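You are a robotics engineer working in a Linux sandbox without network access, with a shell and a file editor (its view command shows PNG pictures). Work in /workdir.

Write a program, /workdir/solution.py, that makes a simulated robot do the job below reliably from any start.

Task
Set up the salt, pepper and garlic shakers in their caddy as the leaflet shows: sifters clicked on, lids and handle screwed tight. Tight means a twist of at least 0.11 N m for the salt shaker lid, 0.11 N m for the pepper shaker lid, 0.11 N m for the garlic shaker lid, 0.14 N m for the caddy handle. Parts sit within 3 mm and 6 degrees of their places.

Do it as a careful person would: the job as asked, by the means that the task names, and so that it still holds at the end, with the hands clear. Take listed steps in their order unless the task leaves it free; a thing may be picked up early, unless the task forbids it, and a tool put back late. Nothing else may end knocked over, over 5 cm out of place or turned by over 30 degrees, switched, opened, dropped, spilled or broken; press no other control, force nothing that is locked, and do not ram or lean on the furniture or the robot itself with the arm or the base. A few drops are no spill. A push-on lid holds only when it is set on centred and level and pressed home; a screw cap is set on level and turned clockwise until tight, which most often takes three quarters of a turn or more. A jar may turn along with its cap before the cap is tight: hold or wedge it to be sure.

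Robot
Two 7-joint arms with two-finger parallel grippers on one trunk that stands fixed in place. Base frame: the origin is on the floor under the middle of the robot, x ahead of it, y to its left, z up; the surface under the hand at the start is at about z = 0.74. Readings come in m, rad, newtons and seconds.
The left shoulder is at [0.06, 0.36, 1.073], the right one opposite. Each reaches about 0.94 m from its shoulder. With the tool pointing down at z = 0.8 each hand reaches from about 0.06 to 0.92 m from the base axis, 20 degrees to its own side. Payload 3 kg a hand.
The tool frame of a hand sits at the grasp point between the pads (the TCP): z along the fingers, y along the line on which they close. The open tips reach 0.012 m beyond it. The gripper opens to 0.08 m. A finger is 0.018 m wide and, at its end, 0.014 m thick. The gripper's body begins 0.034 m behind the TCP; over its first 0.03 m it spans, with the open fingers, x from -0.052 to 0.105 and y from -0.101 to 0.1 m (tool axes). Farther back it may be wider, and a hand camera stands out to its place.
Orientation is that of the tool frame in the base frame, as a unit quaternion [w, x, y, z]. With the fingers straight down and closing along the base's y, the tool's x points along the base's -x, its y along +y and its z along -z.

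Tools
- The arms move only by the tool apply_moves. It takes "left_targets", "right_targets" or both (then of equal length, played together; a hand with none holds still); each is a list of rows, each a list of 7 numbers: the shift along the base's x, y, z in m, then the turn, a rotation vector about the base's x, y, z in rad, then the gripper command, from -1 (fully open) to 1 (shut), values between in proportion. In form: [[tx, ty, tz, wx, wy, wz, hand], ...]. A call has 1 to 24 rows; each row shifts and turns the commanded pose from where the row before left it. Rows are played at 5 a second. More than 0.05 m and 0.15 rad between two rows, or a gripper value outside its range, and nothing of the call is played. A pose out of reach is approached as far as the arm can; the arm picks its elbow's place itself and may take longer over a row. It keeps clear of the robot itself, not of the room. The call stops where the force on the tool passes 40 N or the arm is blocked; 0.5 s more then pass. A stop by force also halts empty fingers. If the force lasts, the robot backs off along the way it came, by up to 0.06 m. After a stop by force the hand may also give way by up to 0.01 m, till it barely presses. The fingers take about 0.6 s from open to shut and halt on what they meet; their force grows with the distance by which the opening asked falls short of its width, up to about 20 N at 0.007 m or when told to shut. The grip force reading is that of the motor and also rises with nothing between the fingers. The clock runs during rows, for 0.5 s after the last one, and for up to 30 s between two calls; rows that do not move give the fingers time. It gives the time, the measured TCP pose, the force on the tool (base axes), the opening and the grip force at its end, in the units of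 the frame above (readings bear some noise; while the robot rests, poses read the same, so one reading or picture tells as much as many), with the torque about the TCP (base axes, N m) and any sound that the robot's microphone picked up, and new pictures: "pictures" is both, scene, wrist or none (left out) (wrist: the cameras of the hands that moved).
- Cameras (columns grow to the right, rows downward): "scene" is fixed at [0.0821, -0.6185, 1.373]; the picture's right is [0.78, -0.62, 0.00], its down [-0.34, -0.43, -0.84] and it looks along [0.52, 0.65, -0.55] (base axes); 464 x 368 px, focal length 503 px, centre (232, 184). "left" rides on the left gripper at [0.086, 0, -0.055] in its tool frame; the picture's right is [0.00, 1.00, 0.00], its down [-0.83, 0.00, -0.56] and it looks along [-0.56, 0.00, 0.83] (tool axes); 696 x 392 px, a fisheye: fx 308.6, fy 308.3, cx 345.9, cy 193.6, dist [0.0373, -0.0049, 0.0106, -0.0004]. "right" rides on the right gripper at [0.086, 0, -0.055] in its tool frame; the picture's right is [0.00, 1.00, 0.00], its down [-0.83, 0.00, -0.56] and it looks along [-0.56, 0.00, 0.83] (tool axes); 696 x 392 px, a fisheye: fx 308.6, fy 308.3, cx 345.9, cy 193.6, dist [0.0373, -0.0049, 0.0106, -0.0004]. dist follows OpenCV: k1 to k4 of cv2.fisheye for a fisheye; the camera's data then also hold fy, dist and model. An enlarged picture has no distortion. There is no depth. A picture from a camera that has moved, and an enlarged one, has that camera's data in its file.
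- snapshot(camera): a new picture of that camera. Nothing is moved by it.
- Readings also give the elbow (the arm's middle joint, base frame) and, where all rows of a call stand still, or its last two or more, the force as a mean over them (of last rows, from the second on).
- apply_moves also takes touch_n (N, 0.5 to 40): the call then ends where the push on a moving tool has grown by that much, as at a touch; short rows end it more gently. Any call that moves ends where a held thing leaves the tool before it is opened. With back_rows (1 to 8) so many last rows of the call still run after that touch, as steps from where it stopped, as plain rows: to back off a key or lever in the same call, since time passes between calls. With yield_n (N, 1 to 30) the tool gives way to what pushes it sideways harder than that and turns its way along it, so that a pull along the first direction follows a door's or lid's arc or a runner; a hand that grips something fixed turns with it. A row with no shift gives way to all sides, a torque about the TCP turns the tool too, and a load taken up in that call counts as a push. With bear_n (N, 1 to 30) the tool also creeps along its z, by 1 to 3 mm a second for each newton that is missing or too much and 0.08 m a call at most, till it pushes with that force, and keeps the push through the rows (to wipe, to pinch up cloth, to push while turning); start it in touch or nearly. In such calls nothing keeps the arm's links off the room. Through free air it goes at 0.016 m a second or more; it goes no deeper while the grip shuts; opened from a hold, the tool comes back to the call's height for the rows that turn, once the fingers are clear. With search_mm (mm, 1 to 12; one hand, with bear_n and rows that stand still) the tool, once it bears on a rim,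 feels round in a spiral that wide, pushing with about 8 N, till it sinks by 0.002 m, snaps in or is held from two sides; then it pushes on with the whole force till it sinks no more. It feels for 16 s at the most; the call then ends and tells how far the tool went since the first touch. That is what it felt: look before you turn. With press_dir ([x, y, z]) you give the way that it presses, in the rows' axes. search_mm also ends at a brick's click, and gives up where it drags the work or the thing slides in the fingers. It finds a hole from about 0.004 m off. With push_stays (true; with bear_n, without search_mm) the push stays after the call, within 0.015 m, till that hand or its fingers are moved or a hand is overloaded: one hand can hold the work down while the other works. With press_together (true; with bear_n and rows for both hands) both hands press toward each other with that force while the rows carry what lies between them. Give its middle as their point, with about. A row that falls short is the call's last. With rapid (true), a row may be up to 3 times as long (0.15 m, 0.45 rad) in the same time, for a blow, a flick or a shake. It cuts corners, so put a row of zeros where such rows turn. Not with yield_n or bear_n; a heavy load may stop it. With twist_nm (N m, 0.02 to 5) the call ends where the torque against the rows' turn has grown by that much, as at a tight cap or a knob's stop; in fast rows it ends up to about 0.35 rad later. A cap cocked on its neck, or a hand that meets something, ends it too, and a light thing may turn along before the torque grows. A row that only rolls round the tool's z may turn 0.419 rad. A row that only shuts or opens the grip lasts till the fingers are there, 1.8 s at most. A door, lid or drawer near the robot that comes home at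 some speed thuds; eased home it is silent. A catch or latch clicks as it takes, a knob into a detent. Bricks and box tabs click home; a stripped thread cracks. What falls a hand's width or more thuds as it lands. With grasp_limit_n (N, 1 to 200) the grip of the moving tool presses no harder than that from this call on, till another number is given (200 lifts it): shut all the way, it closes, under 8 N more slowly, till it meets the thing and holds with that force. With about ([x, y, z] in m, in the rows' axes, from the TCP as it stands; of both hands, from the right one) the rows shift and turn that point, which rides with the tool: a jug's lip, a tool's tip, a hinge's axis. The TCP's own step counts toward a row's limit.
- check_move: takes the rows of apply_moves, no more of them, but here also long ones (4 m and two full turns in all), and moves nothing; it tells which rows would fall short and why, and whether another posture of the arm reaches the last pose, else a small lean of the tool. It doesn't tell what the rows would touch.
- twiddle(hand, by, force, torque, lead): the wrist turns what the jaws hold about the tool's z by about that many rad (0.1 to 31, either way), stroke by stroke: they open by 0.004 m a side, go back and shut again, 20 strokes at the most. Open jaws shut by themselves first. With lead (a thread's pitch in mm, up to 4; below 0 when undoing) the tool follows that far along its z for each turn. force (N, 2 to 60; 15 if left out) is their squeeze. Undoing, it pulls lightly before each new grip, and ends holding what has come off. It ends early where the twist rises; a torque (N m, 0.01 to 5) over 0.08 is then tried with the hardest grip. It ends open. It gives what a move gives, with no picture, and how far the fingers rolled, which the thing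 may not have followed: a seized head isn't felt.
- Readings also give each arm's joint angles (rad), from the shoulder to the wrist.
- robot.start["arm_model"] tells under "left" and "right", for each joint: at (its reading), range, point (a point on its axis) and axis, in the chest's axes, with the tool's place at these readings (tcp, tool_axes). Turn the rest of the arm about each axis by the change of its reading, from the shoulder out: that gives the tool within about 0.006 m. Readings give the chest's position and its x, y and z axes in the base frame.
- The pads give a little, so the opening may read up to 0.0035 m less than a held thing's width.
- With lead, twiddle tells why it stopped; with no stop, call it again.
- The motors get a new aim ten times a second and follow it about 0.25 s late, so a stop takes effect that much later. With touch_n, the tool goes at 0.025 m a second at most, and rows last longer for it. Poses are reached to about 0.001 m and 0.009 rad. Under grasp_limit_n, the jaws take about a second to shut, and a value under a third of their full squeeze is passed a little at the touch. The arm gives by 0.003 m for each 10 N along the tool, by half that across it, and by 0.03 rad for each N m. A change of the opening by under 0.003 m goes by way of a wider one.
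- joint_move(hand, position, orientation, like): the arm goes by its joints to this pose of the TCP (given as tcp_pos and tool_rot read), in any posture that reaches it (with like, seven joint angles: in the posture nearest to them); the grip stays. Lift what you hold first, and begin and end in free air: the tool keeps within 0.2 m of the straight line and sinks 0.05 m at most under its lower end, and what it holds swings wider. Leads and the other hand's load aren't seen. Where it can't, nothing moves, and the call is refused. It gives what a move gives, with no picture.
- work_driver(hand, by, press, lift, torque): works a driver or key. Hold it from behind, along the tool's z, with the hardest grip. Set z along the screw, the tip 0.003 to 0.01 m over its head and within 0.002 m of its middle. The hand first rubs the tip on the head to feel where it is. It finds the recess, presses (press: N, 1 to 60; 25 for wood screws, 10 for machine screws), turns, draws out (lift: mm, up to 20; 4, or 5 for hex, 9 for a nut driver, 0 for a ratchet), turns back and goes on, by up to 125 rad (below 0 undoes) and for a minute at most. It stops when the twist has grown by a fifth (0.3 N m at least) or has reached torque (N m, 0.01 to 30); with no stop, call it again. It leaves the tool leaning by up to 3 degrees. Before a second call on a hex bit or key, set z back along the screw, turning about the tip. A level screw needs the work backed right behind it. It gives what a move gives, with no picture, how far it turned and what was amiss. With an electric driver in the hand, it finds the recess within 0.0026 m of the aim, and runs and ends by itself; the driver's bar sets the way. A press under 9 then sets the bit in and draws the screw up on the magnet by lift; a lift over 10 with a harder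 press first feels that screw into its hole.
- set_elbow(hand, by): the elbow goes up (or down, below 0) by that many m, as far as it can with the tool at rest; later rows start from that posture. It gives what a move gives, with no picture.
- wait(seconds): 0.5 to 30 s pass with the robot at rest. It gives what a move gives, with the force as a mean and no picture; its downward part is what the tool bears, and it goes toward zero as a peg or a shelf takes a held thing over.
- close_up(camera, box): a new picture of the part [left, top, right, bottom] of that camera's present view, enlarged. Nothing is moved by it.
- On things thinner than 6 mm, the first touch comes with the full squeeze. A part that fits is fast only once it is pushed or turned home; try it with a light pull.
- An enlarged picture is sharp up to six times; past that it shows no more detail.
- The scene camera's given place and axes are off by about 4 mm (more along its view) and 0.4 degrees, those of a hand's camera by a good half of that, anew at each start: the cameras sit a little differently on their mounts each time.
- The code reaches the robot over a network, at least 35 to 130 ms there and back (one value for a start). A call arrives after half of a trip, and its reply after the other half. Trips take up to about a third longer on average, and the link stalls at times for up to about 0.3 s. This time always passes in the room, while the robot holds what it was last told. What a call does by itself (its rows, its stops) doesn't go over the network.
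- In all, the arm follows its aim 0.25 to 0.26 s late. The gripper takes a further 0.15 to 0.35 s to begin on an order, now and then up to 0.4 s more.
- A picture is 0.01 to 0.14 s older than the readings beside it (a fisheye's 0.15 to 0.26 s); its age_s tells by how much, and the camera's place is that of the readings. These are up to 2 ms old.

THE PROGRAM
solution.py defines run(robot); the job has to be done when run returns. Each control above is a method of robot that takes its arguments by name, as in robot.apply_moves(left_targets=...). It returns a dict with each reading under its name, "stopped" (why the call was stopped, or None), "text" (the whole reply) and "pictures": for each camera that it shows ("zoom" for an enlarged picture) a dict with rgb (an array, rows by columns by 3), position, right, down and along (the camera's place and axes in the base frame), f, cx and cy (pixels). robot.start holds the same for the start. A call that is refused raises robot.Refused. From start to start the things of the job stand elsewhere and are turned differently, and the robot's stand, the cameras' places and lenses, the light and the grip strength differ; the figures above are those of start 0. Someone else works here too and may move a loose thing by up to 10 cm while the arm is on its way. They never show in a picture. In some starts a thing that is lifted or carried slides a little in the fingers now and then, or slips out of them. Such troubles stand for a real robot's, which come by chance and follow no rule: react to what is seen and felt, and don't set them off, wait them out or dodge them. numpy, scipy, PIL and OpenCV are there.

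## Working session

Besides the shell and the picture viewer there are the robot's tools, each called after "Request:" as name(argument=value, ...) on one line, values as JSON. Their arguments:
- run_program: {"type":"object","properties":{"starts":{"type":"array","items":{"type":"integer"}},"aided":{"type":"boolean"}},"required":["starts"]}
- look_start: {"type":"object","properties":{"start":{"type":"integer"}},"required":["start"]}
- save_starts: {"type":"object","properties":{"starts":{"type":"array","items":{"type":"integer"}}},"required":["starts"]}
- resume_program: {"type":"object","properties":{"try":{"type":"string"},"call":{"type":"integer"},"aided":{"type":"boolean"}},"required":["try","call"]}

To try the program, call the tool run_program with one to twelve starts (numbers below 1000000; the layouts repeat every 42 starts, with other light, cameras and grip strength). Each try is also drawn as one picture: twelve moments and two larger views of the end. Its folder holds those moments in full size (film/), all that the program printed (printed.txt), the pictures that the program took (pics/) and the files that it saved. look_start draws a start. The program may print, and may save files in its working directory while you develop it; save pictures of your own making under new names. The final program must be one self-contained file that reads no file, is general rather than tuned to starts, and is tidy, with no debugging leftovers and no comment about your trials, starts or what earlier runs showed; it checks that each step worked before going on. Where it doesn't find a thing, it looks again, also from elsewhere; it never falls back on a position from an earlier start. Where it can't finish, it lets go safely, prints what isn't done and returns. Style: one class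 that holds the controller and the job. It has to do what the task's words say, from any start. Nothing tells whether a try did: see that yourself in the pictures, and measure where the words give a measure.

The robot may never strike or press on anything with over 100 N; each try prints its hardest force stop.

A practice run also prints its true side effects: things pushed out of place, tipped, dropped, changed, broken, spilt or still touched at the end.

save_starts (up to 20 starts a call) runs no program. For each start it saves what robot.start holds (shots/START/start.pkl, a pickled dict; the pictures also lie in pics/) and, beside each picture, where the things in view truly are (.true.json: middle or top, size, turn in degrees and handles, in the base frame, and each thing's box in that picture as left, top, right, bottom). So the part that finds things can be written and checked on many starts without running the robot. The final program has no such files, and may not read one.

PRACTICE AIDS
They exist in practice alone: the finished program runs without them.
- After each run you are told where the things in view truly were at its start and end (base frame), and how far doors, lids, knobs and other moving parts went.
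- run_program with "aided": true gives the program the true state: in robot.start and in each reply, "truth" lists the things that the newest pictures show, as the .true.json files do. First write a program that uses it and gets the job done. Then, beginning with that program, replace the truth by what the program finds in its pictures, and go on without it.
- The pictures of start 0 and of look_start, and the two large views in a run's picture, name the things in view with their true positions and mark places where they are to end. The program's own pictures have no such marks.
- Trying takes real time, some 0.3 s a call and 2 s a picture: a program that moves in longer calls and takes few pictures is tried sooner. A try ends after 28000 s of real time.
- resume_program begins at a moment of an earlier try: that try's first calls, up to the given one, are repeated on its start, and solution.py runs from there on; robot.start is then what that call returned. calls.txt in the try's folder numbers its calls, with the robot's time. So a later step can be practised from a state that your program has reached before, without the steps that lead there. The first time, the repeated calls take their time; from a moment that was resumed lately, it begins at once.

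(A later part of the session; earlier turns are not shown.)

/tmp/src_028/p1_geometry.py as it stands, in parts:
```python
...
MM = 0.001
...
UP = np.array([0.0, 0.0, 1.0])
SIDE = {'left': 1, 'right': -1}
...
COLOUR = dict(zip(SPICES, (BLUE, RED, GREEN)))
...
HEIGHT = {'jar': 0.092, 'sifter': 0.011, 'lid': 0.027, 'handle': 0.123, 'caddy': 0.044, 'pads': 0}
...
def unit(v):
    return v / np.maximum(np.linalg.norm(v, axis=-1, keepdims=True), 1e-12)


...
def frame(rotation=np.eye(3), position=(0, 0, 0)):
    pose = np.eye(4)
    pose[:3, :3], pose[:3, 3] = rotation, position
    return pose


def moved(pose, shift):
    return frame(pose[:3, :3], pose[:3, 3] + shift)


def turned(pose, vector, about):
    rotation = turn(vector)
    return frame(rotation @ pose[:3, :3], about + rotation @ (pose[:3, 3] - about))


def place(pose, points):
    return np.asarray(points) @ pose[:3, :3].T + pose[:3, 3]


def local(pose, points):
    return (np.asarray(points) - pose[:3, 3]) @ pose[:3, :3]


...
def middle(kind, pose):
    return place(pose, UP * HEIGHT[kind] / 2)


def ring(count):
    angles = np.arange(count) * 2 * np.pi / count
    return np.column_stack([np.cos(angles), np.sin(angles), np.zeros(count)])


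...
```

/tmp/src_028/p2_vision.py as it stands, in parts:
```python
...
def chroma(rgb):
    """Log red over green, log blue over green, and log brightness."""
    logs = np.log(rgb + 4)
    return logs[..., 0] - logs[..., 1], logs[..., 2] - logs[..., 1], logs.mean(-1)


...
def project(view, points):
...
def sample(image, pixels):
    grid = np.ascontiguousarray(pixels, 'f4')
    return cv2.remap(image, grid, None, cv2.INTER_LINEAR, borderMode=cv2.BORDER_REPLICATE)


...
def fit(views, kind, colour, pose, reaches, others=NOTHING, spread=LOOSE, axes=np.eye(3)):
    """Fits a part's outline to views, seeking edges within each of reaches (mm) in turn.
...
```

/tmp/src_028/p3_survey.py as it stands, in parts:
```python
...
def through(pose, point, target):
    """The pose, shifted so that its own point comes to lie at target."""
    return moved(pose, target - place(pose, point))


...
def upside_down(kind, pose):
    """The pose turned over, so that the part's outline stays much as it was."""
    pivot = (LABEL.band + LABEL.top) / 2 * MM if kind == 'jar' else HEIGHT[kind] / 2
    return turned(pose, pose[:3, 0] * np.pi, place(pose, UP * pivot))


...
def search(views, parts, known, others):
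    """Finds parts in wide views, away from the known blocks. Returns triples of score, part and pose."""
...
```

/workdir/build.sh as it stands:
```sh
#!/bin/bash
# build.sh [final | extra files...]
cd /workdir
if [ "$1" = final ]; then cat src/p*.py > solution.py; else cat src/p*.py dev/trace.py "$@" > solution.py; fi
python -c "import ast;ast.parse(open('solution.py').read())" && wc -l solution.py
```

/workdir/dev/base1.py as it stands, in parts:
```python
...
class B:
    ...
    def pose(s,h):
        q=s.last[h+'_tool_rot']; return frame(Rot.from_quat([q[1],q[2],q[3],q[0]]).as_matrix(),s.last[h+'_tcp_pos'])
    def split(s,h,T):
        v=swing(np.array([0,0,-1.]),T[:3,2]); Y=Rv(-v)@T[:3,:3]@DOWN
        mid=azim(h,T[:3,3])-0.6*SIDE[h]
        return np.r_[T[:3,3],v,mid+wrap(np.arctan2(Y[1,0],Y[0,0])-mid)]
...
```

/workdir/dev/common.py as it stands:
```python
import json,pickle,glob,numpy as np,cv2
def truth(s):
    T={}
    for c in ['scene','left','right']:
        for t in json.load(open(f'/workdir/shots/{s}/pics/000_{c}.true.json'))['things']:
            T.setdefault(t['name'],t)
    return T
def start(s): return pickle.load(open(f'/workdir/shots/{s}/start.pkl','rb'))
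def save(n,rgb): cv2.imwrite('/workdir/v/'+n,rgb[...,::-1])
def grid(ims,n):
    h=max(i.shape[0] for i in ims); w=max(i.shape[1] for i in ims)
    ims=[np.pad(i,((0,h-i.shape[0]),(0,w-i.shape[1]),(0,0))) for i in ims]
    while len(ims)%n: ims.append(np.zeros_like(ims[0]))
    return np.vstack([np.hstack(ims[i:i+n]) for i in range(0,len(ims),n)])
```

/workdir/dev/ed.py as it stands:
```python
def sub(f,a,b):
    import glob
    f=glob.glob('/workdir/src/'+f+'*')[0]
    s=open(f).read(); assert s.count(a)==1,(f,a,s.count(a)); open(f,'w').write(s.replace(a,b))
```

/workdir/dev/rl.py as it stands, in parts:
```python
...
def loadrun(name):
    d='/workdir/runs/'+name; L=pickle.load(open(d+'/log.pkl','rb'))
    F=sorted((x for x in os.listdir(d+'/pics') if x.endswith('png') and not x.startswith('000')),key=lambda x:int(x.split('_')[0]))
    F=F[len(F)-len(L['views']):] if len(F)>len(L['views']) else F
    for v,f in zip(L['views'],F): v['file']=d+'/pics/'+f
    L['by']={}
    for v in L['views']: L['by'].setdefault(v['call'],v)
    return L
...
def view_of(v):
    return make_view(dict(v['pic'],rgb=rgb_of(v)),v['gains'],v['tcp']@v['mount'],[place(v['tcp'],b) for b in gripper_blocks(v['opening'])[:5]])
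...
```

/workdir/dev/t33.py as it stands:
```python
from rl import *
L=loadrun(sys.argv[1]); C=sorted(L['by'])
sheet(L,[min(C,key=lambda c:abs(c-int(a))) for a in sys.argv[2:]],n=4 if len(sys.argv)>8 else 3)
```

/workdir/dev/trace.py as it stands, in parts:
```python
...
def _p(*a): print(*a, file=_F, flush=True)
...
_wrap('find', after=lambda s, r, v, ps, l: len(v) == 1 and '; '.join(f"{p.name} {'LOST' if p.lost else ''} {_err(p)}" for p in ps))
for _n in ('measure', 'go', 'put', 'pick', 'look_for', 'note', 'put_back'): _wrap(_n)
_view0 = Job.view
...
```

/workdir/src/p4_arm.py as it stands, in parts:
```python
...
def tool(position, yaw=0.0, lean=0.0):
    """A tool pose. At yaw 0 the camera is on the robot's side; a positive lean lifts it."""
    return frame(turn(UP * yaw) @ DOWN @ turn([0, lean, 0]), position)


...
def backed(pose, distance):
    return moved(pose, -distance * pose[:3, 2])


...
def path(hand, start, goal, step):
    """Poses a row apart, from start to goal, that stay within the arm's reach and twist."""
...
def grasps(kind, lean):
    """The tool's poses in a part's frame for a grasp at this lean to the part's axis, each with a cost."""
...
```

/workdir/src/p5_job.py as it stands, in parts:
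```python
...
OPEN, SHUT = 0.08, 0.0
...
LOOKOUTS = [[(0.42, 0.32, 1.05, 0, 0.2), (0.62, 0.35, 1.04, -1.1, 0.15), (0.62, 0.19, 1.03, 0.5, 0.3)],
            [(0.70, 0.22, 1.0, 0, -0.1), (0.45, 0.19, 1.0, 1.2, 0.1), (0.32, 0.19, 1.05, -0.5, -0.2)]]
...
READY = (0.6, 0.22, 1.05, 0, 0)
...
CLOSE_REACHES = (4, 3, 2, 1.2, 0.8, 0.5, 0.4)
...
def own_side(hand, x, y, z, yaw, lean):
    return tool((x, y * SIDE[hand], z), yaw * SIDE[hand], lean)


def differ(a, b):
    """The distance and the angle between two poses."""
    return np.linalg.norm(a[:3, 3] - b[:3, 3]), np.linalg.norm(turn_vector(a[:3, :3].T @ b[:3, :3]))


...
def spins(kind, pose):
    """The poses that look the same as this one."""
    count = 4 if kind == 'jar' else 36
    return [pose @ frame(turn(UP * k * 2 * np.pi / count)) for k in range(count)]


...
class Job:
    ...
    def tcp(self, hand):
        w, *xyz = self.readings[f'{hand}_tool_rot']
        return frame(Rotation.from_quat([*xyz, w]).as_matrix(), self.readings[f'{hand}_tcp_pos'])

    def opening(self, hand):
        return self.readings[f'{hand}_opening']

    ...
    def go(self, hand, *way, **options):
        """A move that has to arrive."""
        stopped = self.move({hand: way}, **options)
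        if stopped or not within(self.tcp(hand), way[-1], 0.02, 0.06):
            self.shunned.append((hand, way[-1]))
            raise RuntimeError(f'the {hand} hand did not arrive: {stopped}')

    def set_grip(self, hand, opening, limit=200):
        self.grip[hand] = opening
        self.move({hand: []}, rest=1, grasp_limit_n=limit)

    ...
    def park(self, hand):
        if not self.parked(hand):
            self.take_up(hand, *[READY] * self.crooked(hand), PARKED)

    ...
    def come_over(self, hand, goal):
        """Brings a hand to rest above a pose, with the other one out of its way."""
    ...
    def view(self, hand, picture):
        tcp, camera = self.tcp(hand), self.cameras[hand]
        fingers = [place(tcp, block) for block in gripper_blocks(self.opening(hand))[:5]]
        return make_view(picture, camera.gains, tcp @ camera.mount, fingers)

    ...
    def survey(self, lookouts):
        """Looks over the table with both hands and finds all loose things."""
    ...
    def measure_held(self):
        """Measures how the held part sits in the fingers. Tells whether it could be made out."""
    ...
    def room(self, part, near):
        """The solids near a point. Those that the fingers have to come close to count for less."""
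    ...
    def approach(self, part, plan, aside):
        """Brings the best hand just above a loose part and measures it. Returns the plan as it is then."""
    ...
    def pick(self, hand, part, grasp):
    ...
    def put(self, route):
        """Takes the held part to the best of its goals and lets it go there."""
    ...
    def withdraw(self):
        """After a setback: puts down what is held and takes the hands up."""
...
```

```bash
cd /workdir && cat dev/x4.py | head -40; cat /tmp/new0.txt /tmp/new1.txt | grep -c layout; ls start0/pics; python - <<'E'
import json
print(open('/workdir/start0/pics/000_scene.json').read()[:600])
E
```

```text
POSES=[('left', [0.845, 0.071, 0.91, 2.844, -0.456, 1.021]), ('left', [0.844, 0.065, 0.822, -2.919, 0.384, -1.044]), ('left', [0.419, -0.18, 0.925, 2.833, -0.502, 0.967]), ('left', [0.848, 0.346, 0.92, 1.006, 2.907, -0.35]), ('left', [0.845, 0.344, 0.877, 1.037, 2.866, -0.328]), ('left', [0.751, 0.007, 0.96, -2.273, -2.166, 0.003]), ('left', [0.754, 0.008, 0.908, -2.264, -2.152, -0.0]), ('left', [0.736, 0.275, 0.908, 2.378, 2.04, -0.034]), ('left', [0.683, 0.011, 0.961, -0.075, -3.139, 0.006]), ('left', [0.682, 0.011, 0.906, -0.084, -3.124, -0.003]), ('left', [0.482, 0.186, 0.91, -2.842, -0.182, -1.199]), ('left', [0.481, 0.184, 0.807, -2.79, -0.152, -1.332]), ('left', [0.4, -0.059, 0.96, 2.344, 1.348, -0.794]), ('left', [0.4, -0.06, 0.908, 2.719, 1.575, -0.003]), ('left', [0.609, 0.014, 0.959, 0.075, 3.141, 0.003]), ('left', [0.609, 0.014, 0.908, -0.072, -3.135, 0.013]), ('left', [0.671, -0.127, 0.91, 1.187, 2.871, -0.056]), ('left', [0.668, -0.131, 0.834, 0.948, 2.991, 0.003]), ('left', [0.752, 0.008, 0.911, -0.882, -3.013, -0.003]), ('left', [0.605, 0.136, 0.908, 1.282, 2.868, 0.003]), ('left', [0.603, 0.14, 0.824, 1.282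, 2.868, 0.003]), ('left', [0.678, 0.012, 0.906, -0.891, -3.01, -0.0]), ('left', [0.613, 0.107, 0.909, 2.771, 1.48, -0.013]), ('left', [0.61, 0.106, 0.833, 2.778, 1.467, 0.0]), ('left', [0.422, -0.098, 0.917, 2.906, 1.194, -0.003]), ('left', [0.367, -0.151, 0.907, -2.354, -0.967, -1.157]), ('left', [0.365, -0.154, 0.808, -2.345, -1.007, -1.131]), ('left', [0.421, -0.101, 0.96, 1.851, 1.848, -0.621]), ('left', [0.42, -0.082, 0.909, 2.083, 2.083, -0.264]), ('left', [0.824, 0.025, 0.962, -0.192, 2.88, 0.032]), ('left', [0.821, 0.026, 0.909, -0.184, 2.897, 0.026]), ('left', [0.647, 0.356, 0.923, -0.502, -3.012, 0.397]), ('left', [0.65, 0.361, 0.874, -0.511, -3.03, 0.375]), ('left', [0.749, 0.014, 0.959, 0.198, -3.133, 0.003]), ('left', [0.752, 0.014, 0.908, 0.203, -3.119, 0.013]), ('left', [0.79, 0.297, 0.908, -1.317, -2.844, 0.003]), ('left', [0.682, 0.006, 0.958, 0.207, -3.129, 0.006]), ('left', [0.681, 0.006, 0.91, 0.198, -3.135, -0.013]), ('right', [0.819, -0.184, 0.908, -0.546, -3.092, -0.003]), ('right', [0.818, -0.183, 0.835, 0.555, 3.088, -0.003]), ('right', [0.44, 0.025, 0.914, -0.003, -3.136, 0.003]), ('left', [0.453, 0.03, 0.909, 2.848, 1.043, -0.367]), ('left', [0.452, 0.031, 0.824, 2.852, 1.043, -0.355]), ('left', [0.822, 0.025, 0.91, 0.818, 2.768, -0.114]), ('left', [0.539, 0.087, 0.908, 1.201, 2.898, -0.003]), ('left', [0.54, 0.087, 0.823, -1.202, -2.9, -0.003]), ('left', [0.751, 0.018, 0.911, -0.622, -3.077, 0.009]), ('left', [0.568, -0.011, 0.905, 0.619, 3.08, 0.0]), ('left', [0.587, 0.207, 0.912, -1.801, -2.055, -0.488]), ('left', [0.589, 0.206, 0.867, -1.814, -2.004, -0.499]), ('left', [0.62, 0.197, 0.958, -2.214, -2.226, -0.003]), ('left', [0.618, 0.197, 0.91, -2.214, -2.226, -0.003]), ('left', [0.629, 0.458, 0.911, 2.278, 2.119, 0.009]), ('left', [0.632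, 0.455, 0.831, 2.306, 2.127, -0.003]), ('left', [0.439, -0.083, 0.916, 0.006, -3.136, -0.0]), ('left', [0.346, -0.081, 0.909, 2.821, -0.003, 1.382]), ('left', [0.344, -0.078, 0.806, 2.818, -0.006, 1.365]), ('left', [0.418, -0.179, 0.959, 1.849, 1.841, -0.626]), ('left', [0.42, -0.182, 0.909, -0.009, 3.14, 0.006]), ('left', [0.622, 0.126, 0.959, -2.223, -2.217, -0.006]), ('left', [0.62, 0.123, 0.908, 2.223, 2.217, 0.025]), ('left', [0.443, 0.327, 0.907, 1.341, 2.839, 0.0]), ('left', [0.624, 0.052, 0.962, 2.222, 2.215, 0.006]), ('left', [0.621, 0.054, 0.907, 2.223, 2.217, 0.019]), ('left', [0.648, -0.188, 0.908, 1.827, 2.426, -0.125]), ('left', [0.648, -0.185, 0.836, 1.816, 2.434, -0.122]), ('left', [0.62, 0.196, 0.908, 1.739, 2.48, -0.124]), ('left', [0.775, 0.145, 0.909, 0.627, 3.074, 0.0]), ('left', [0.775, 0.148, 0.823, -0.63, -3.074, -0.0]), ('left', [0.621, 0.122, 0.909, -2.211, -2.226, 0.003])]

def experiment(job):
    for i,(h,p) in enumerate(POSES):
        T=raised(frame(turn(p[3:]),p[:3]),0.98); _E.update(left=0,right=0); t=job.robot.t
        try: job.come_over(h,T)
        except RuntimeError as e: _p('!!',e)
        e=job.readings[h+'_elbow']; _p(f"{i} {h} {p[:2]} lean{np.degrees(leaning(T)):.0f} max {_E['left']:.2f} {_E['right']:.2f} {job.robot.t-t:.1f}s elbow {np.round(e,2)} q{np.round(job.readings[h+'_joint angles'],1)}")
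16
000_left.json
000_left.png
000_right.json
000_right.png
000_scene.json
000_scene.png
{"position": [0.0821, -0.6185, 1.373], "right": [0.7811, -0.6245, 0.0], "down": [-0.3418, -0.4275, -0.8369], "along": [0.5226, 0.6537, -0.5473], "f": 502.6, "cx": 232.0, "cy": 184.0, "age_s": 0.023}
```

```bash
cd /workdir && python - <<'E'
import sys; sys.path.insert(0,'dev')
from ed import sub
sub('p1', """SPICES = (""", """OTHER = {'left': 'right', 'right': 'left'}
SPICES = (""")
sub('p5', """self.park(next(name for name in SIDE if name != hand))""", """self.park(OTHER[hand])""")
sub('p5', """WALLS = [""", """# The hands' poses, with crossed fingers, when one passes a part to the other.
MEETING = np.array([0.56, -0.03, 1.05])
FACING = {'left': turned(tool(MEETING), [-np.pi / 2, 0, 0], MEETING), 'right': tool(MEETING, -np.pi / 2, np.pi / 2)}
WALLS = [""")
sub('p5', """    def plan(self, part, aside=False):""", """    def turning_goals(self, part):
        return [(0, self.room(part, MEETING), spins('lid', tool(MEETING)))]

    def plan(self, part, aside=False):""")
sub('p5', """            routes.append((seating + 7, 1, self.lying_goals))
""", """            routes.append((seating + 7, 1, self.lying_goals))
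        if part.pose[2, 2] < -0.7:
            routes = [(0, 1, self.turning_goals)]
""")
sub('p5', """        self.held = SimpleNamespace(hand=hand, part=part, taken=taken, pose=taken, width=self.opening(hand), origin=tcp)
        self.go(hand, moved(tcp, UP * 0.03), step=0.015)
""", """        origin = self.held.origin if self.held else part.pose
        self.held = SimpleNamespace(hand=hand, part=part, taken=taken, pose=taken, width=self.opening(hand), origin=origin)

    def turn_over(self):
        \"\"\"Passes a part that is held by its bottom to the other hand, which takes it by its top.\"\"\"
        giver, part = self.held.hand, self.held.part
        taker = OTHER[giver]
        self.come_over(giver, tool(MEETING))
        self.go(giver, FACING[giver], rest=2)
        self.measure_held()
        grasp = min((spin @ grasps(part.kind, 0)[0][0] for spin in spins(part.kind, np.eye(4))),
                    key=lambda option: differ(part.pose @ option, FACING[taker])[1])
        self.grip[taker] = OPEN
        self.go(taker, backed(part.pose @ grasp, 0.15), backed(part.pose @ grasp, 0.07))
        self.grasp(taker, part, grasp)
        self.set_grip(giver, OPEN)
        for hand in (giver, taker):
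            self.go(hand, backed(self.tcp(hand), 0.12), own_side(hand, *READY))
""")
sub('p5', """    def pick(self, hand, part, grasp):
""", """    def grasp(self, hand, part, grasp):
""")
sub('p5', """        self.pick(plan.hand, part, plan.grasp)
        self.put(plan.route)
        if plan.route == self.seat_goals:
""", """        self.grasp(plan.hand, part, plan.grasp)
        self.go(plan.hand, moved(self.tcp(plan.hand), UP * 0.03), step=0.015)
        if plan.route == self.turning_goals:
            self.turn_over()
            plan.route = self.standing_goals
        self.put(plan.route)
        if plan.route == self.seat_goals:
""")
sub('p5', """                hand, part, origin = self.held.hand, self.held.part, self.held.origin
""", """                hand, part = self.held.hand, self.held.part
                origin = frame(self.tcp(hand)[:3, :3], middle(part.kind, self.held.origin))
""")
E
sed -i "s/'put', 'pick', /'put', 'grasp', 'turn_over', /" dev/trace.py
cat > dev/x5.py <<'E'

def flip(job, part):
    _p('FLIP', part.name); job.cur = part.name
    plan = job.approach(part, job.plan(part, True), True)
    job.grasp(plan.hand, part, plan.grasp)
    job.go(plan.hand, moved(job.tcp(plan.hand), UP * 0.03), step=0.015)
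    job.held.pose = job.held.taken = upside_down(part.kind, job.held.pose)
    job.turn_over()
    _p('elbows', _E, job.readings['left_joint angles'], job.readings['right_joint angles'])
    job.robot.snapshot(camera='scene')
    job.put(job.standing_goals)

def experiment(job):
    job.survey(LOOKOUTS[0])
    for part in job.parts[4:10]:
        try:
            flip(job, part)
            job.approach(part, job.plan(part), False)
        except RuntimeError: job.withdraw()
E
./build.sh dev/x5.py; cat /tmp/new0.txt /tmp/new1.txt | grep -c layout
```

```text
1844 solution.py
18
```

Request:
run_program(starts=[139], aided=true)

```text
start 139: the program ran to its end; ended at 605 s after 241 calls; force stops 0; side effects: none; picture: runs/029_start139/film.png
truly, at the start (base frame, m): iron caddy middle [0.63, 0.075, 0.762], turned -90.0 degrees; salt shaker middle [0.476, 0.236, 0.786], turned -123.0 degrees; pepper shaker middle [0.597, 0.374, 0.792], turned 43.0 degrees; garlic shaker middle [0.768, 0.101, 0.786], turned -112.0 degrees; salt sifter middle [0.505, 0.058, 0.745], turned 110.0 degrees; salt shaker lid middle [0.492, -0.219, 0.753], turned 62.0 degrees; pepper sifter middle [0.517, 0.124, 0.745], turned -123.0 degrees; pepper shaker lid middle [0.785, -0.169, 0.762], turned -166.0 degrees; garlic sifter middle [0.756, -0.016, 0.745], turned -168.0 degrees; garlic shaker lid middle [0.592, -0.153, 0.762], turned -113.0 degrees; caddy handle middle [0.695, -0.176, 0.81], turned 123.0 degrees; shaker lid board middle [0.679, -0.158, 0.759], turned -89.0 degrees; shaker jar board middle [0.675, 0.293, 0.759], turned -88.0 degrees; orange t-shirt middle [0.776, -0.383, 0.772], its own corners (two of the hem, then the upper outer ends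) [[0.769, -0.304, 0.741], [0.778, -0.376, 0.741], [0.676, -0.432, 0.741], [0.851, -0.328, 0.741]], the middle of its top edge [0.751, -0.467, 0.745], 20% lying open
truly, at the end (base frame, m): iron caddy middle [0.63, 0.075, 0.762], turned -90.0 degrees; salt shaker middle [0.476, 0.236, 0.786], turned -123.0 degrees; pepper shaker middle [0.597, 0.374, 0.792], turned 43.0 degrees; garlic shaker middle [0.768, 0.101, 0.786], turned -112.0 degrees; salt sifter middle [0.44, 0.02, 0.745], turned -20.0 degrees; salt shaker lid middle [0.519, 0.46, 0.753], turned 25.0 degrees; pepper sifter middle [0.441, -0.1, 0.745], turned -160.0 degrees; garlic sifter middle [0.4, 0.14, 0.745], turned -129.0 degrees; garlic shaker lid middle [0.479, 0.101, 0.753], turned 173.0 degrees; caddy handle middle [0.695, -0.176, 0.81], turned 123.0 degrees; shaker jar board middle [0.675, 0.293, 0.759], turned -88.0 degrees; shaker lid board middle [0.68, -0.158, 0.759], turned -89.0 degrees; seasoning leaflet middle [0.931, 0.105, 0.873], turned -91.0 degrees
```

```bash
cd /workdir && sed -n 13,200p runs/029_start139/log.txt | grep -v 'plan \|joint_m\|set_grip' | cut -c1-200 | head -90
```

```text
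FLIP salt sifter
#9 [10] approach salt sifter
  #14 inspect at(504.9 57.9 745.5) t0.0 ERR(-0.1 -0.1 0.5) tt0 ty110.0 s0.78 
  #16 inspect at(504.9 57.9 745.5) t0.0 ERR(-0.1 -0.1 0.5) tt0 ty110.0 s0.87 
   #17 [65] apply_m left p[0.5057, 0.0585, 0.7624] F[-0.3, 0.2, -0.5] M[0.0, 0.0, 0.02] w0.0438 
   #18 [66] apply_m left p[0.5039, 0.0581, 0.7538] F[-0.1, 0.2, 0.6] M[-0.02, -0.03, 0.01] w0.0438 
  #18 reach_for off(-1.0 0.2 -0.7)  
  #23 measure_held True at(562.3 -40.7 1050.9) t90.4 ERR(0.3 -1.7 -0.1) tt90 ty179.0 tcp-in-part(1.4 -0.1 -4.7) axis[0.0026 0.0015 1.    ] s0.69 
   #25 [83] apply_m right p[0.5624, -0.0573, 1.0508] F[0.3, -0.6, 0.0] M[-0.02, 0.0, 0.02] w0.044 
   #26 [84] apply_m right p[0.5615, -0.0498, 1.0498] F[0.7, -0.2, -0.7] M[0.02, 0.0, -0.01] w0.044 
  #26 reach_for off(-0.8 -0.1 -0.9)  
elbows {'left': 0.3584, 'right': 0.3761} [0.04, 0.049, 0.216, 2.068, -0.014, 1.018, 0.265] [0.325, 0.052, -0.072, 2.061, 0.01, 1.028, 0.244]
  #36 measure_held True at(438.6 19.0 899.2) t0.9 ERR(-0.4 -0.0 0.2) tt179 ty-20.0 tcp-in-part(-0.1 1.3 16.4) axis[-0.0201 -0.0003 -0.9998] s0.59 
   #38 [105] apply_m right p[0.4416, 0.0201, 0.7616] F[-0.6, -0.8, 0.3] M[-0.01, -0.02, 0.03] w0.0339 
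   #39 [106] apply_m right p[0.441, 0.0201, 0.7567] F[-1.3, 0.0, -1.3] M[-0.01, 0.04, 0.04] w0.0339 stopped in row 2 (right hand): touch
  #39 lower True off(-0.3 0.0 0.3)  
#41 [110] approach salt sifter
  #47 inspect at(439.7 20.0 745.5) t0.0 ERR(-0.3 0.0 0.5) tt180 ty-20.0 s0.67 
  #49 inspect at(439.6 20.0 746.3) t1.0 ERR(-0.4 -0.0 1.3) tt180 ty-20.0 s0.76 
FLIP pepper sifter
#49 [134] approach pepper sifter
  #52 inspect at(516.0 123.5 745.5) t0.0 ERR(-1.0 -0.5 0.5) tt0 ty-123.0 s0.79 
  #54 inspect at(516.0 123.5 745.5) t0.0 ERR(-1.0 -0.5 0.5) tt0 ty-123.0 s0.88 
   #55 [163] apply_m left p[0.5154, 0.1239, 0.7626] F[-0.3, 0.3, 1.3] M[-0.01, -0.07, -0.02] w0.0475 
   #56 [164] apply_m left p[0.517, 0.123, 0.755] F[0.5, 0.7, -0.6] M[-0.01, -0.01, -0.01] w0.0475 
  #56 reach_for off(1.0 -0.5 0.5)  
  #61 measure_held True at(559.4 -41.9 1050.2) t89.9 ERR(0.4 -1.9 0.2) tt90 ty180.0 tcp-in-part(-0.4 -0.1 -5.5) axis[ 0.0016 -0.0012  1.    ] s0.70 
   #63 [182] apply_m right p[0.558, -0.059, 1.0479] F[0.3, -0.8, 0.1] M[-0.03, -0.01, 0.02] w0.0443 
   #64 [183] apply_m right p[0.5597, -0.0505, 1.0493] F[-0.5, 0.4, 0.7] M[-0.01, -0.02, -0.02] w0.0443 
  #64 reach_for off(0.7 0.2 -0.2)  
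elbows {'left': 0.3584, 'right': 0.3761} [0.033, 0.051, 0.223, 2.059, -0.01, 1.035, 0.267] [0.325, 0.051, -0.072, 2.061, 0.01, 1.028, 0.246]
  #74 measure_held True at(439.3 -99.7 899.6) t1.9 ERR(-0.7 0.3 -0.4) tt180 ty-160.0 tcp-in-part(-0.1 0.8 15.8) axis[-0.0351 -0.0041 -0.9994] s0.60 
   #76 [204] apply_m right p[0.4398, -0.1006, 0.7617] F[1.0, 1.0, -0.1] M[0.0, 0.04, -0.01] w0.034 
   #77 [205] apply_m right p[0.4424, -0.0987, 0.7556] F[0.3, 0.4, -0.1] M[0.03, -0.01, 0.02] w0.034 stopped in row 2 (right hand): touch
  #77 lower True off(1.6 1.2 -0.2)  
#79 [209] approach pepper sifter
  #85 inspect at(441.2 -100.3 745.5) t0.0 ERR(0.2 -0.3 0.5) tt180 ty-160.0 s0.68 
  #87 inspect at(441.1 -100.1 745.5) t0.0 ERR(0.1 -0.1 0.5) tt180 ty-160.0 s0.69 
FLIP garlic sifter
#87 [232] approach garlic sifter
  #90 inspect at(756.2 -15.1 745.5) t0.0 ERR(0.2 0.9 0.5) tt0 ty-168.0 s0.79 
  #92 inspect at(756.2 -15.1 745.5) t0.0 ERR(0.2 0.9 0.5) tt0 ty-168.0 s0.88 
   #93 [257] apply_m left p[0.7548, -0.0142, 0.7623] F[-0.1, 0.2, 0.6] M[0.02, 0.0, 0.02] w0.0481 
   #94 [258] apply_m left p[0.7565, -0.0155, 0.7546] F[0.5, -1.6, -0.5] M[0.0, -0.01, -0.02] w0.0481 
  #94 reach_for off(0.3 -0.4 0.1)  
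  #99 measure_held True at(559.7 -41.4 1049.2) t90.3 ERR(-0.3 -1.4 0.2) tt90 ty-180.0 tcp-in-part(0.0 -0.3 -5.4) axis[0.0007 0.0048 1.    ] s0.70 
   #101 [276] apply_m right p[0.5591, -0.0582, 1.0496] F[-0.8, 0.5, 0.0] M[0.02, -0.01, -0.03] w0.0439 
   #102 [277] apply_m right p[0.5595, -0.0509, 1.0493] F[1.0, -0.4, 0.5] M[-0.01, -0.05, 0.03] w0.0439 
  #102 reach_for off(-0.1 -0.2 0.1)  
elbows {'left': 0.3584, 'right': 0.3761} [0.042, 0.051, 0.211, 2.061, -0.009, 1.026, 0.267] [0.328, 0.052, -0.075, 2.059, 0.003, 1.026, 0.251]
  #112 measure_held True at(399.7 139.5 897.5) t1.4 ERR(-0.3 -0.5 -0.5) tt180 ty-144.0 tcp-in-part(0.2 -0.1 16.4) axis[-0.022  -0.0055 -0.9997] s0.60 
   #114 [299] apply_m right p[0.3997, 0.1393, 0.7607] F[-0.2, -0.1, 0.7] M[0.04, 0.01, 0.02] w0.0339 
   #115 [301] apply_m right p[0.3997, 0.14, 0.7561] F[0.0, 0.3, 0.0] M[-0.01, -0.03, 0.0] w0.0339 stopped in row 2 (right hand): touch
  #115 lower True off(-0.1 -0.1 -0.3)  
#117 [304] approach garlic sifter
  #123 inspect at(399.6 140.4 745.5) t0.0 ERR(-0.4 0.4 0.5) tt180 ty-129.0 s0.68 
  #125 inspect at(399.9 140.2 745.5) t0.0 ERR(-0.1 0.2 0.5) tt180 ty-129.0 s0.72 
FLIP salt shaker lid
#125 [328] approach salt shaker lid
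  #130 find garlic shaker LOST at(766.5 101.1 787.8) t0.5 ERR(-1.5 0.1 1.8) tt0 ty-112.0 s0.21 
  #131 inspect at(491.9 -218.4 753.5) t0.0 ERR(-0.1 0.6 0.5) tt0 ty62.0 s0.78 
  #133 inspect at(492.0 -218.5 753.5) t0.0 ERR(-0.0 0.5 0.5) tt0 ty62.0 s0.87 
   #134 [370] apply_m right p[0.4955, -0.2185, 0.7671] F[-0.2, 0.1, -0.2] M[0.01, -0.05, -0.01] w0.0563 
   #135 [371] apply_m right p[0.4911, -0.2195, 0.7585] F[0.4, 0.5, -0.2] M[-0.01, -0.01, -0.03] w0.0563 
  #135 reach_for off(-0.9 -1.0 -0.9)  
  #140 measure_held True at(560.9 -10.0 1044.6) t107.5 ERR(-0.1 2.0 -0.4) tt73 ty-8.0 tcp-in-part(0.0 -1.0 -7.6) axis[-0.3091 -0.0055  0.951 ] s0.76 
   #142 [389] apply_m left p[0.5613, 0.0018, 1.0411] F[-0.1, -0.5, 0.2] M[-0.01, -0.02, -0.02] w0.0523 
   #143 [390] apply_m left p[0.5606, -0.0062, 1.0433] F[-0.5, 0.3, 0.8] M[0.03, -0.01, -0.01] w0.0523 
  #143 reach_for off(-0.1 -0.2 -0.0)  
elbows {'left': 0.3584, 'right': 0.3761} [0.34, 0.052, -0.087, 2.059, 0.002, 1.035, 0.253] [0.141, 0.054, 0.113, 2.056, -0.007, 1.035, 0.258]
  #152 find garlic shaker  at(755.9 113.8 795.2) t5.2 ERR(-12.1 12.8 9.2) tt0 ty-112.0 s0.73 
  #153 measure_held True at(520.4 460.3 907.3) t1.8 ERR(0.4 0.3 0.3) tt180 ty26.0 tcp-in-part(1.4 0.1 19.3) axis[-0.0375 -0.0144 -0.9992] s0.66 
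   #155 [412] apply_m left p[0.5187, 0.4601, 0.7658] F[-0.3, 0.3, 0.1] M[0.02, 0.01, -0.01] w0.0422 
   #156 [413] apply_m left p[0.5188, 0.46, 0.7595] F[0.4, -0.2, -0.3] M[0.0, -0.08, -0.04] w0.0422 stopped in row 2 (left hand): touch
  #156 lower True off(0.2 0.1 0.2)  
#158 [417] approach salt shaker lid
  #161 inspect at(519.6 459.1 753.5) t0.0 ERR(0.6 -0.9 0.5) tt180 ty25.0 s0.82 
  #163 inspect at(519.2 459.3 754.3) t1.4 ERR(0.2 -0.7 1.3) tt180 ty25.0 s0.90 
FLIP pepper shaker lid
#163 [424] approach pepper shaker lid
  #169 find garlic shaker  at(766.7 99.3 786.0) t0.0 ERR(-1.3 -1.7 -0.0) tt0 ty-112.0 s0.66 
  #170 inspect at(784.9 -169.4 762.5) t0.0 ERR(-0.1 -0.4 0.5) tt0 ty-166.0 s0.74 
  #172 inspect at(785.0 -169.5 762.5) t0.0 ERR(0.0 -0.5 0.5) tt0 ty-166.0 s0.82 
   #173 [458] apply_m right p[0.785, -0.1688, 0.7745] F[-0.5, -0.3, 0.6] M[0.01, -0.03, 0.0] w0.056 
   #174 [459] apply_m right p[0.7843, -0.1697, 0.7671] F[-0.8, 1.1, -0.2] M[0.0, -0.03, 0.03] w0.056 
  #174 reach_for off(-0.7 -0.2 0.6)  
  #180 measure_held True at(560.2 -22.4 1049.1) t92.3 ERR(0.2 1.6 0.1) tt90 ty-1.0 tcp-in-part(0.1 0.7 6.7) axis[-0.0397  0.0056  0.9992] s0.73 
   #182 [481] apply_m left p[0.5587, -0.0104, 1.0491] F[0.5, 0.1, -0.5] M[-0.03, -0.01, 0.02] w0.048 
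   #183 [482] apply_m left p[0.5596, -0.018, 1.048] F[0.0, -0.3, -0.3] M[0.0, -0.01, 0.01] w0.048 
  #183 reach_for off(0.1 -0.0 -0.8)  
```

View /workdir/runs/029_start139/film.png

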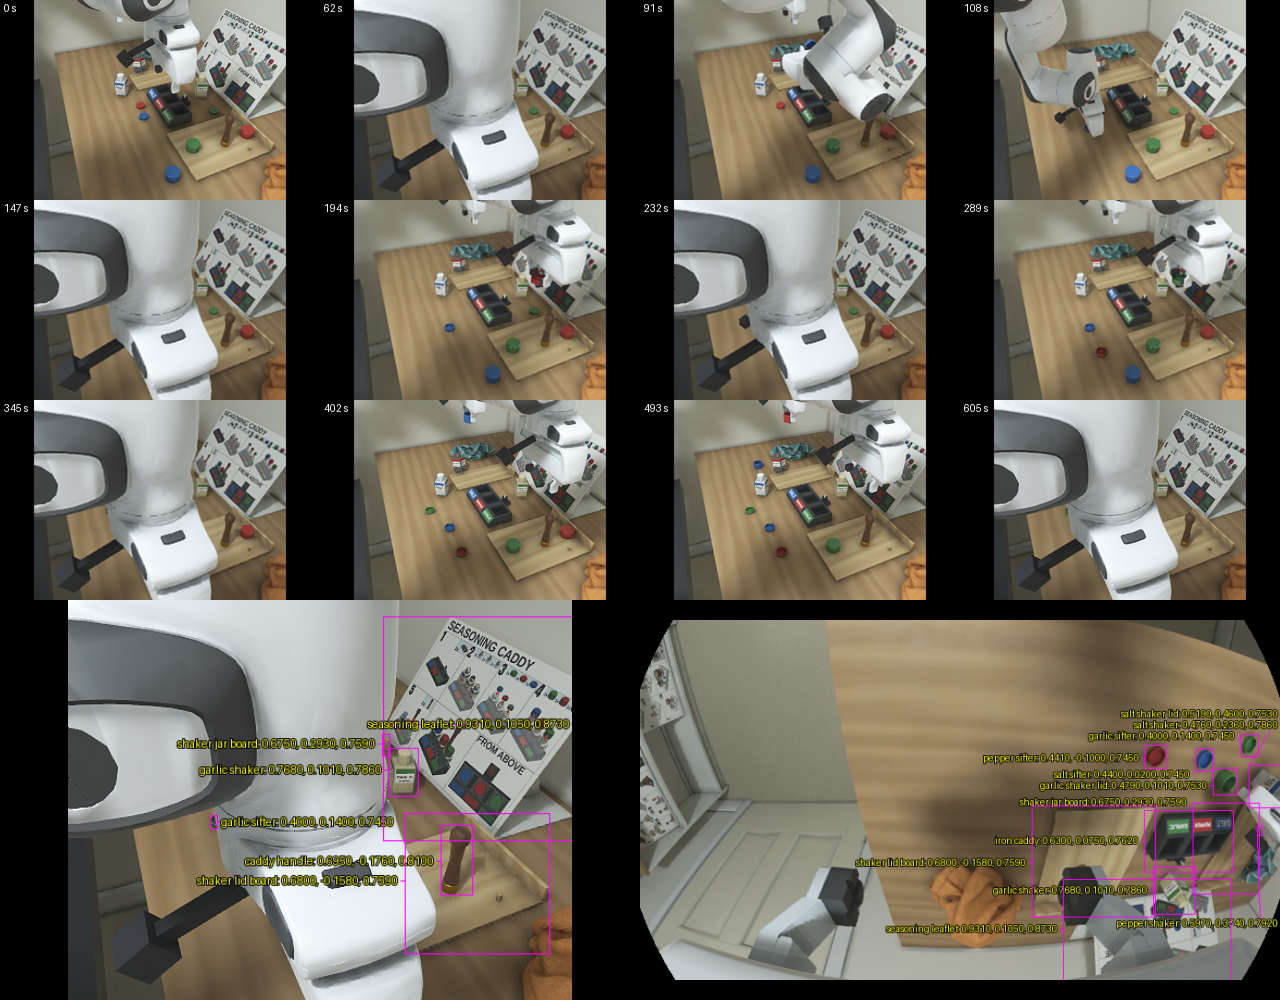

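```bash
cd /workdir && grep 'inspect\|measure_held' runs/029_start139/log.txt | tail -12 | cut -c1-120; python dev/t33.py 029_start139 47 49 85 87 123 125 161 163 36 153 23 180
```

```text
  #170 inspect at(784.9 -169.4 762.5) t0.0 ERR(-0.1 -0.4 0.5) tt0 ty-166.0 s0.74 
  #172 inspect at(785.0 -169.5 762.5) t0.0 ERR(0.0 -0.5 0.5) tt0 ty-166.0 s0.82 
  #180 measure_held True at(560.2 -22.4 1049.1) t92.3 ERR(0.2 1.6 0.1) tt90 ty-1.0 tcp-in-part(0.1 0.7 6.7) axis[-0.0397
  #193 measure_held True at(401.6 420.7 906.3) t1.4 ERR(0.6 -0.3 0.3) tt179 ty73.0 tcp-in-part(-1.1 -0.1 19.6) axis[-0.0
  #201 inspect at(399.2 418.9 754.9) t1.5 s0.82 
  #203 inspect at(399.7 419.0 753.5) t0.0 s0.90 
  #209 inspect at(592.7 -152.6 762.8) t3.3 s0.81 
  #211 inspect at(592.9 -152.6 762.6) t2.4 s0.89 
  #218 measure_held True at(560.6 -23.6 1049.9) t90.2 tcp-in-part(-0.4 -0.2 6.9) axis[-0.002   0.0109  0.9999] s0.75 
  #231 measure_held True at(480.5 100.1 906.6) t2.1 tcp-in-part(-0.0 0.5 19.7) axis[-0.0297 -0.0228 -0.9993] s0.68 
  #239 inspect at(479.6 100.2 753.5) t0.0 s0.82 
  #241 inspect at(479.7 100.1 753.5) t0.0 s0.89 
```

View /workdir/v/a.png

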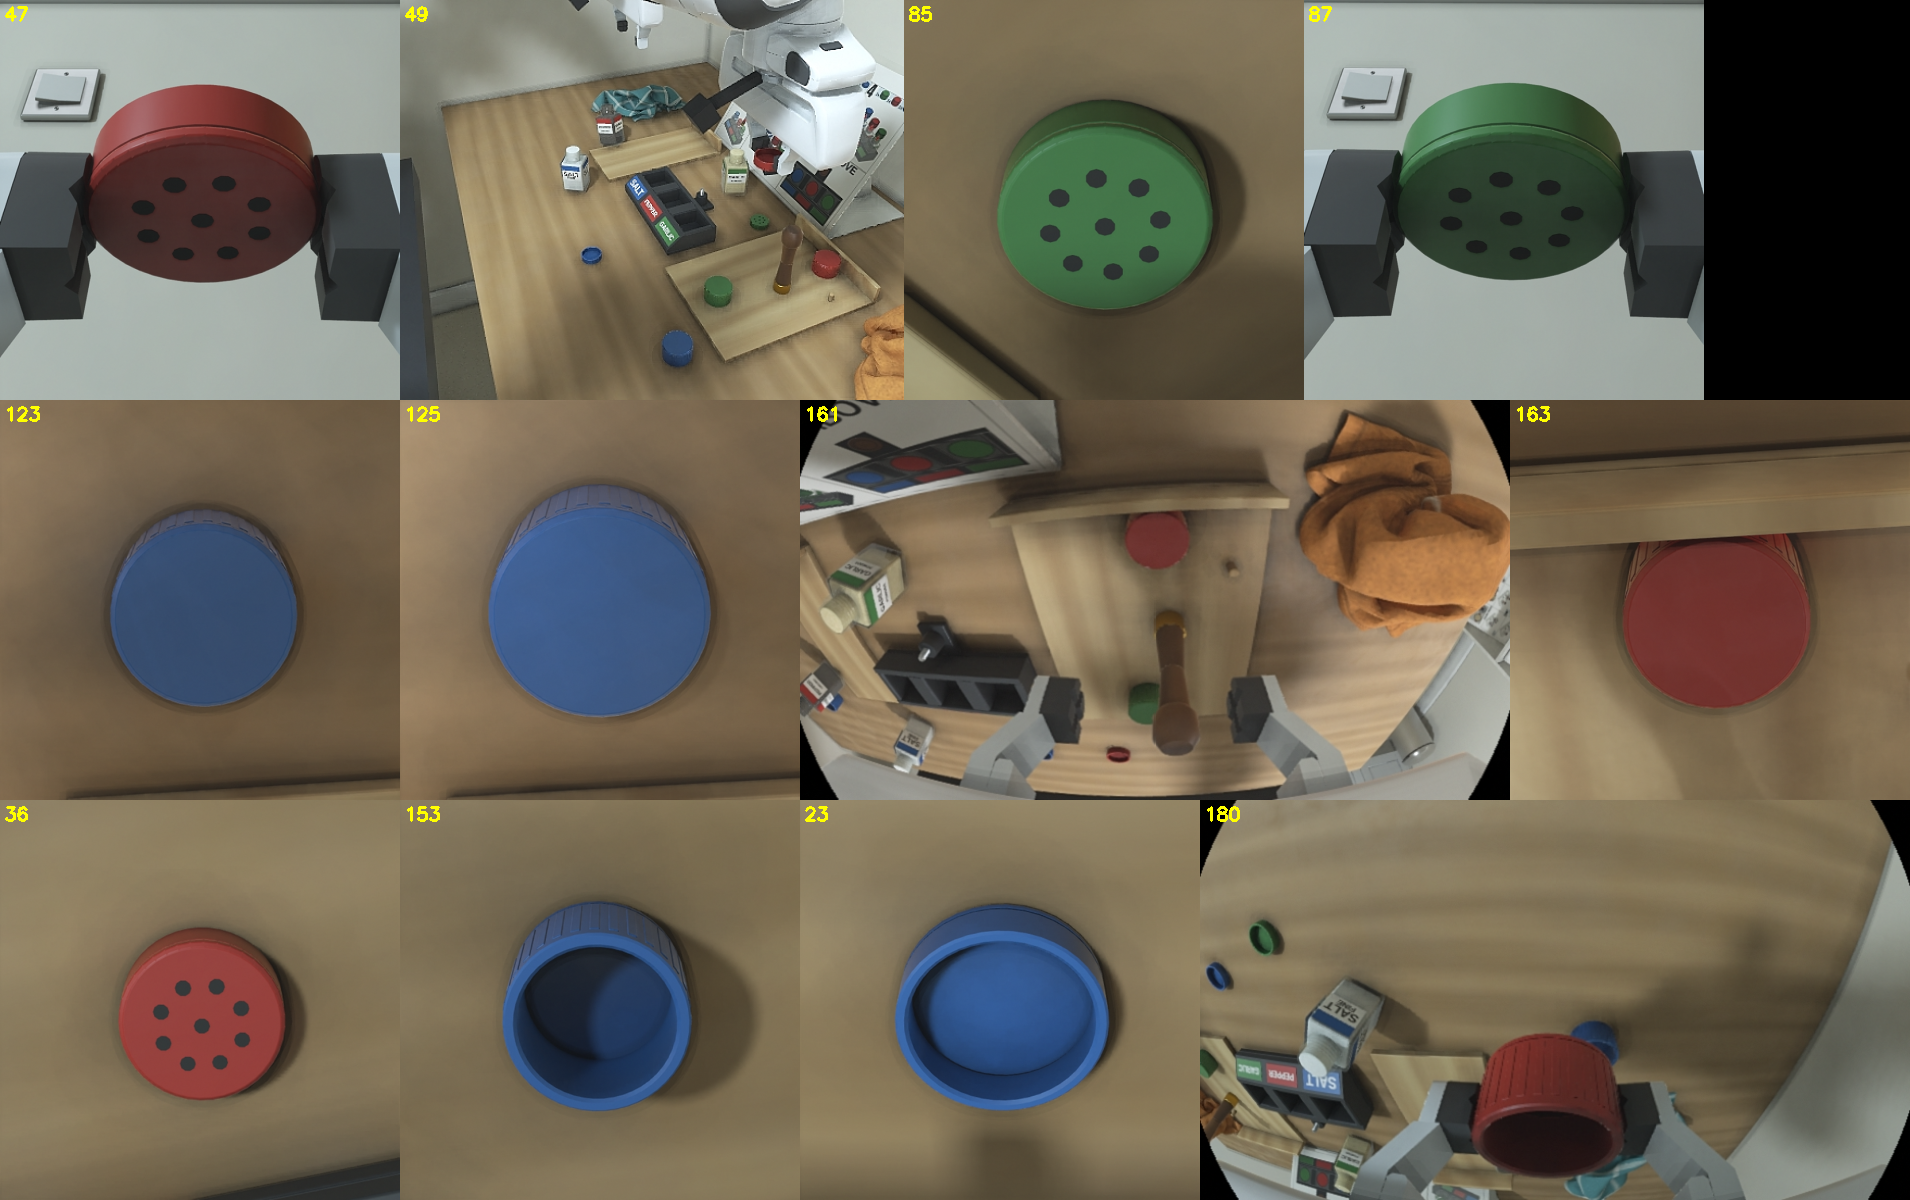

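```bash
cd /workdir/dev && ls ../runs/029_start139/pics | sed -n 14,24p | tr '\n' ' '; sed -i "s/if x.endswith('png') and not x.startswith('000'))/if x.endswith('png') and not x.startswith('000') and 'scene' not in x)/" rl.py && cat > t62.py <<'E'
from rl import *
import re
BORE={'sifter':16.0,'lid':19.1}
def hollow(view,kind,pose):
    eye=local(pose,view.eye); z=HEIGHT[kind]*(eye[2]>0)
    light=[chroma(sample(view.rgb,project(view,place(pose,ring(48)*(BORE[kind]+d)*MM+UP*z))[None])[0])[2] for d in (0.6,-1.6)]
    d=light[0]-light[1]
    return np.percentile(d,[25,50,75]),unit(eye-UP*z)[2]
res={}
for run in sys.argv[1:]:
  for f in sorted(glob.glob(f'/workdir/runs/{run}*/log.pkl')):
    r=f.split('/')[-2]; L=loadrun(r); C=sorted(L['by']); cur=None; seen=set()
    for l in open(f[:-3]+'txt'):
        m=re.search(r'\] approach (.*)',l)
        if m: cur=m[1].strip()
        m=re.search(r'#(\d+) inspect at\((\S+) (\S+) (\S+)\) t(\S+)',l)
        if m and cur and ('sifter' in cur or 'lid' in cur) and int(m[1]) in L['by'] and m[1] not in seen:
            seen.add(m[1]); c=int(m[1]); nxt=[x for x in C if x>c]
            if not nxt: continue
            kind='lid' if 'lid' in cur else 'sifter'; v=view_of(L['by'][c]); col=COLOUR[cur.split()[0]]
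            P=L['by'][c]['parts'][cur]; P=through(P,UP*HEIGHT[kind]/2,np.array([float(m[i]) for i in (2,3,4)])*MM)
            P,s=fit([v],kind,col,P,CLOSE_REACHES)
            h,e=hollow(v,kind,P); res.setdefault((kind,r[:3]=='029'),[]).append((h[1],h[0],h[2],e,s,r,c))
for k,a in res.items():
    a.sort(); print(k,len(a))
    for x in (a if k[1] else a[:2]+a[-5:]): print('  ',np.round(x[:5],2),*x[5:])
E
OMP_NUM_THREADS=1 python t62.py 029 028 022
```

```text
007_right.png 009_left.json 009_left.png 010_right.json 010_right.png 016_left.json 016_left.png 017_zoom.json 017_zoom.png 020_zoom.json 020_zoom.png ('sifter', True) 12
   [-0.15 -0.25 -0.    0.93  0.79] 029_start139 52
   [-0.11 -0.19  0.01  0.93  0.79] 029_start139 90
   [-0.11 -0.22 -0.    0.94  0.78] 029_start139 14
   [-0.06 -0.18  0.04  0.85  0.79] 029_start139 92
   [-0.04 -0.2   0.    0.84  0.79] 029_start139 54
   [-0.04 -0.18  0.02  0.84  0.76] 029_start139 16
   [0.33 0.04 0.64 0.82 0.68] 029_start139 49
   [0.4  0.26 0.68 0.84 0.68] 029_start139 125
   [0.42 0.23 0.57 0.84 0.67] 029_start139 87
   [0.49 0.39 0.7  0.92 0.67] 029_start139 47
   [0.51 0.39 0.7  0.92 0.68] 029_start139 123
   [0.55 0.41 0.64 0.93 0.68] 029_start139 85
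('lid', True) 11
   [-0.03 -0.05 -0.01  0.93  0.78] 029_start139 209
   [-0.02 -0.03 -0.01  0.98  0.76] 029_start139 131
   [-0.01 -0.04  0.01  0.95  0.79] 029_start139 133
   [-0.01 -0.05  0.21  0.81  0.77] 029_start139 211
   [-0.   -0.04  0.01  0.98  0.45] 029_start139 170
   [0.01 0.   0.29 0.81 0.51] 029_start139 172
   [0.33 0.1  0.62 0.82 0.82] 029_start139 163
   [0.38 0.1  0.69 0.89 0.82] 029_start139 203
   [0.43 0.22 0.7  0.93 0.82] 029_start139 239
   [0.47 0.16 0.79 0.93 0.82] 029_start139 161
   [0.48 0.31 0.94 0.96 0.81] 029_start139 201
('sifter', False) 167
   [-0.44 -0.52 -0.28  0.83  0.72] 022_start121 74
   [-0.43 -0.46 -0.39  0.93  0.79] 022_start115 96
   [ 0.05 -0.09  0.09  0.82  0.78] 022_start112 111
   [ 0.08 -0.1   0.15  0.83  0.79] 022_start118 150
   [ 0.08 -0.1   0.15  0.83  0.79] 028_start124 114
   [ 0.1  -0.08  0.19  0.9   0.6 ] 022_start116 135
   [ 0.1  -0.08  0.17  0.82  0.74] 028_start123 86
('lid', False) 158
   [-0.17 -0.33 -0.08  0.92  0.75] 028_start156 215
   [-0.07 -0.11 -0.    0.93  0.8 ] 022_start115 162
   [ 0.02 -0.01  0.21  0.83  0.8 ] 028_start142 233
   [0.02 0.   0.16 0.81 0.76] 028_start143 170
   [0.03 0.01 0.14 0.82 0.8 ] 022_start120 225
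   [0.03 0.01 0.19 0.82 0.77] 022_start116 183
   [ 0.04 -0.01  0.17  0.8   0.76] 028_start139 187
```

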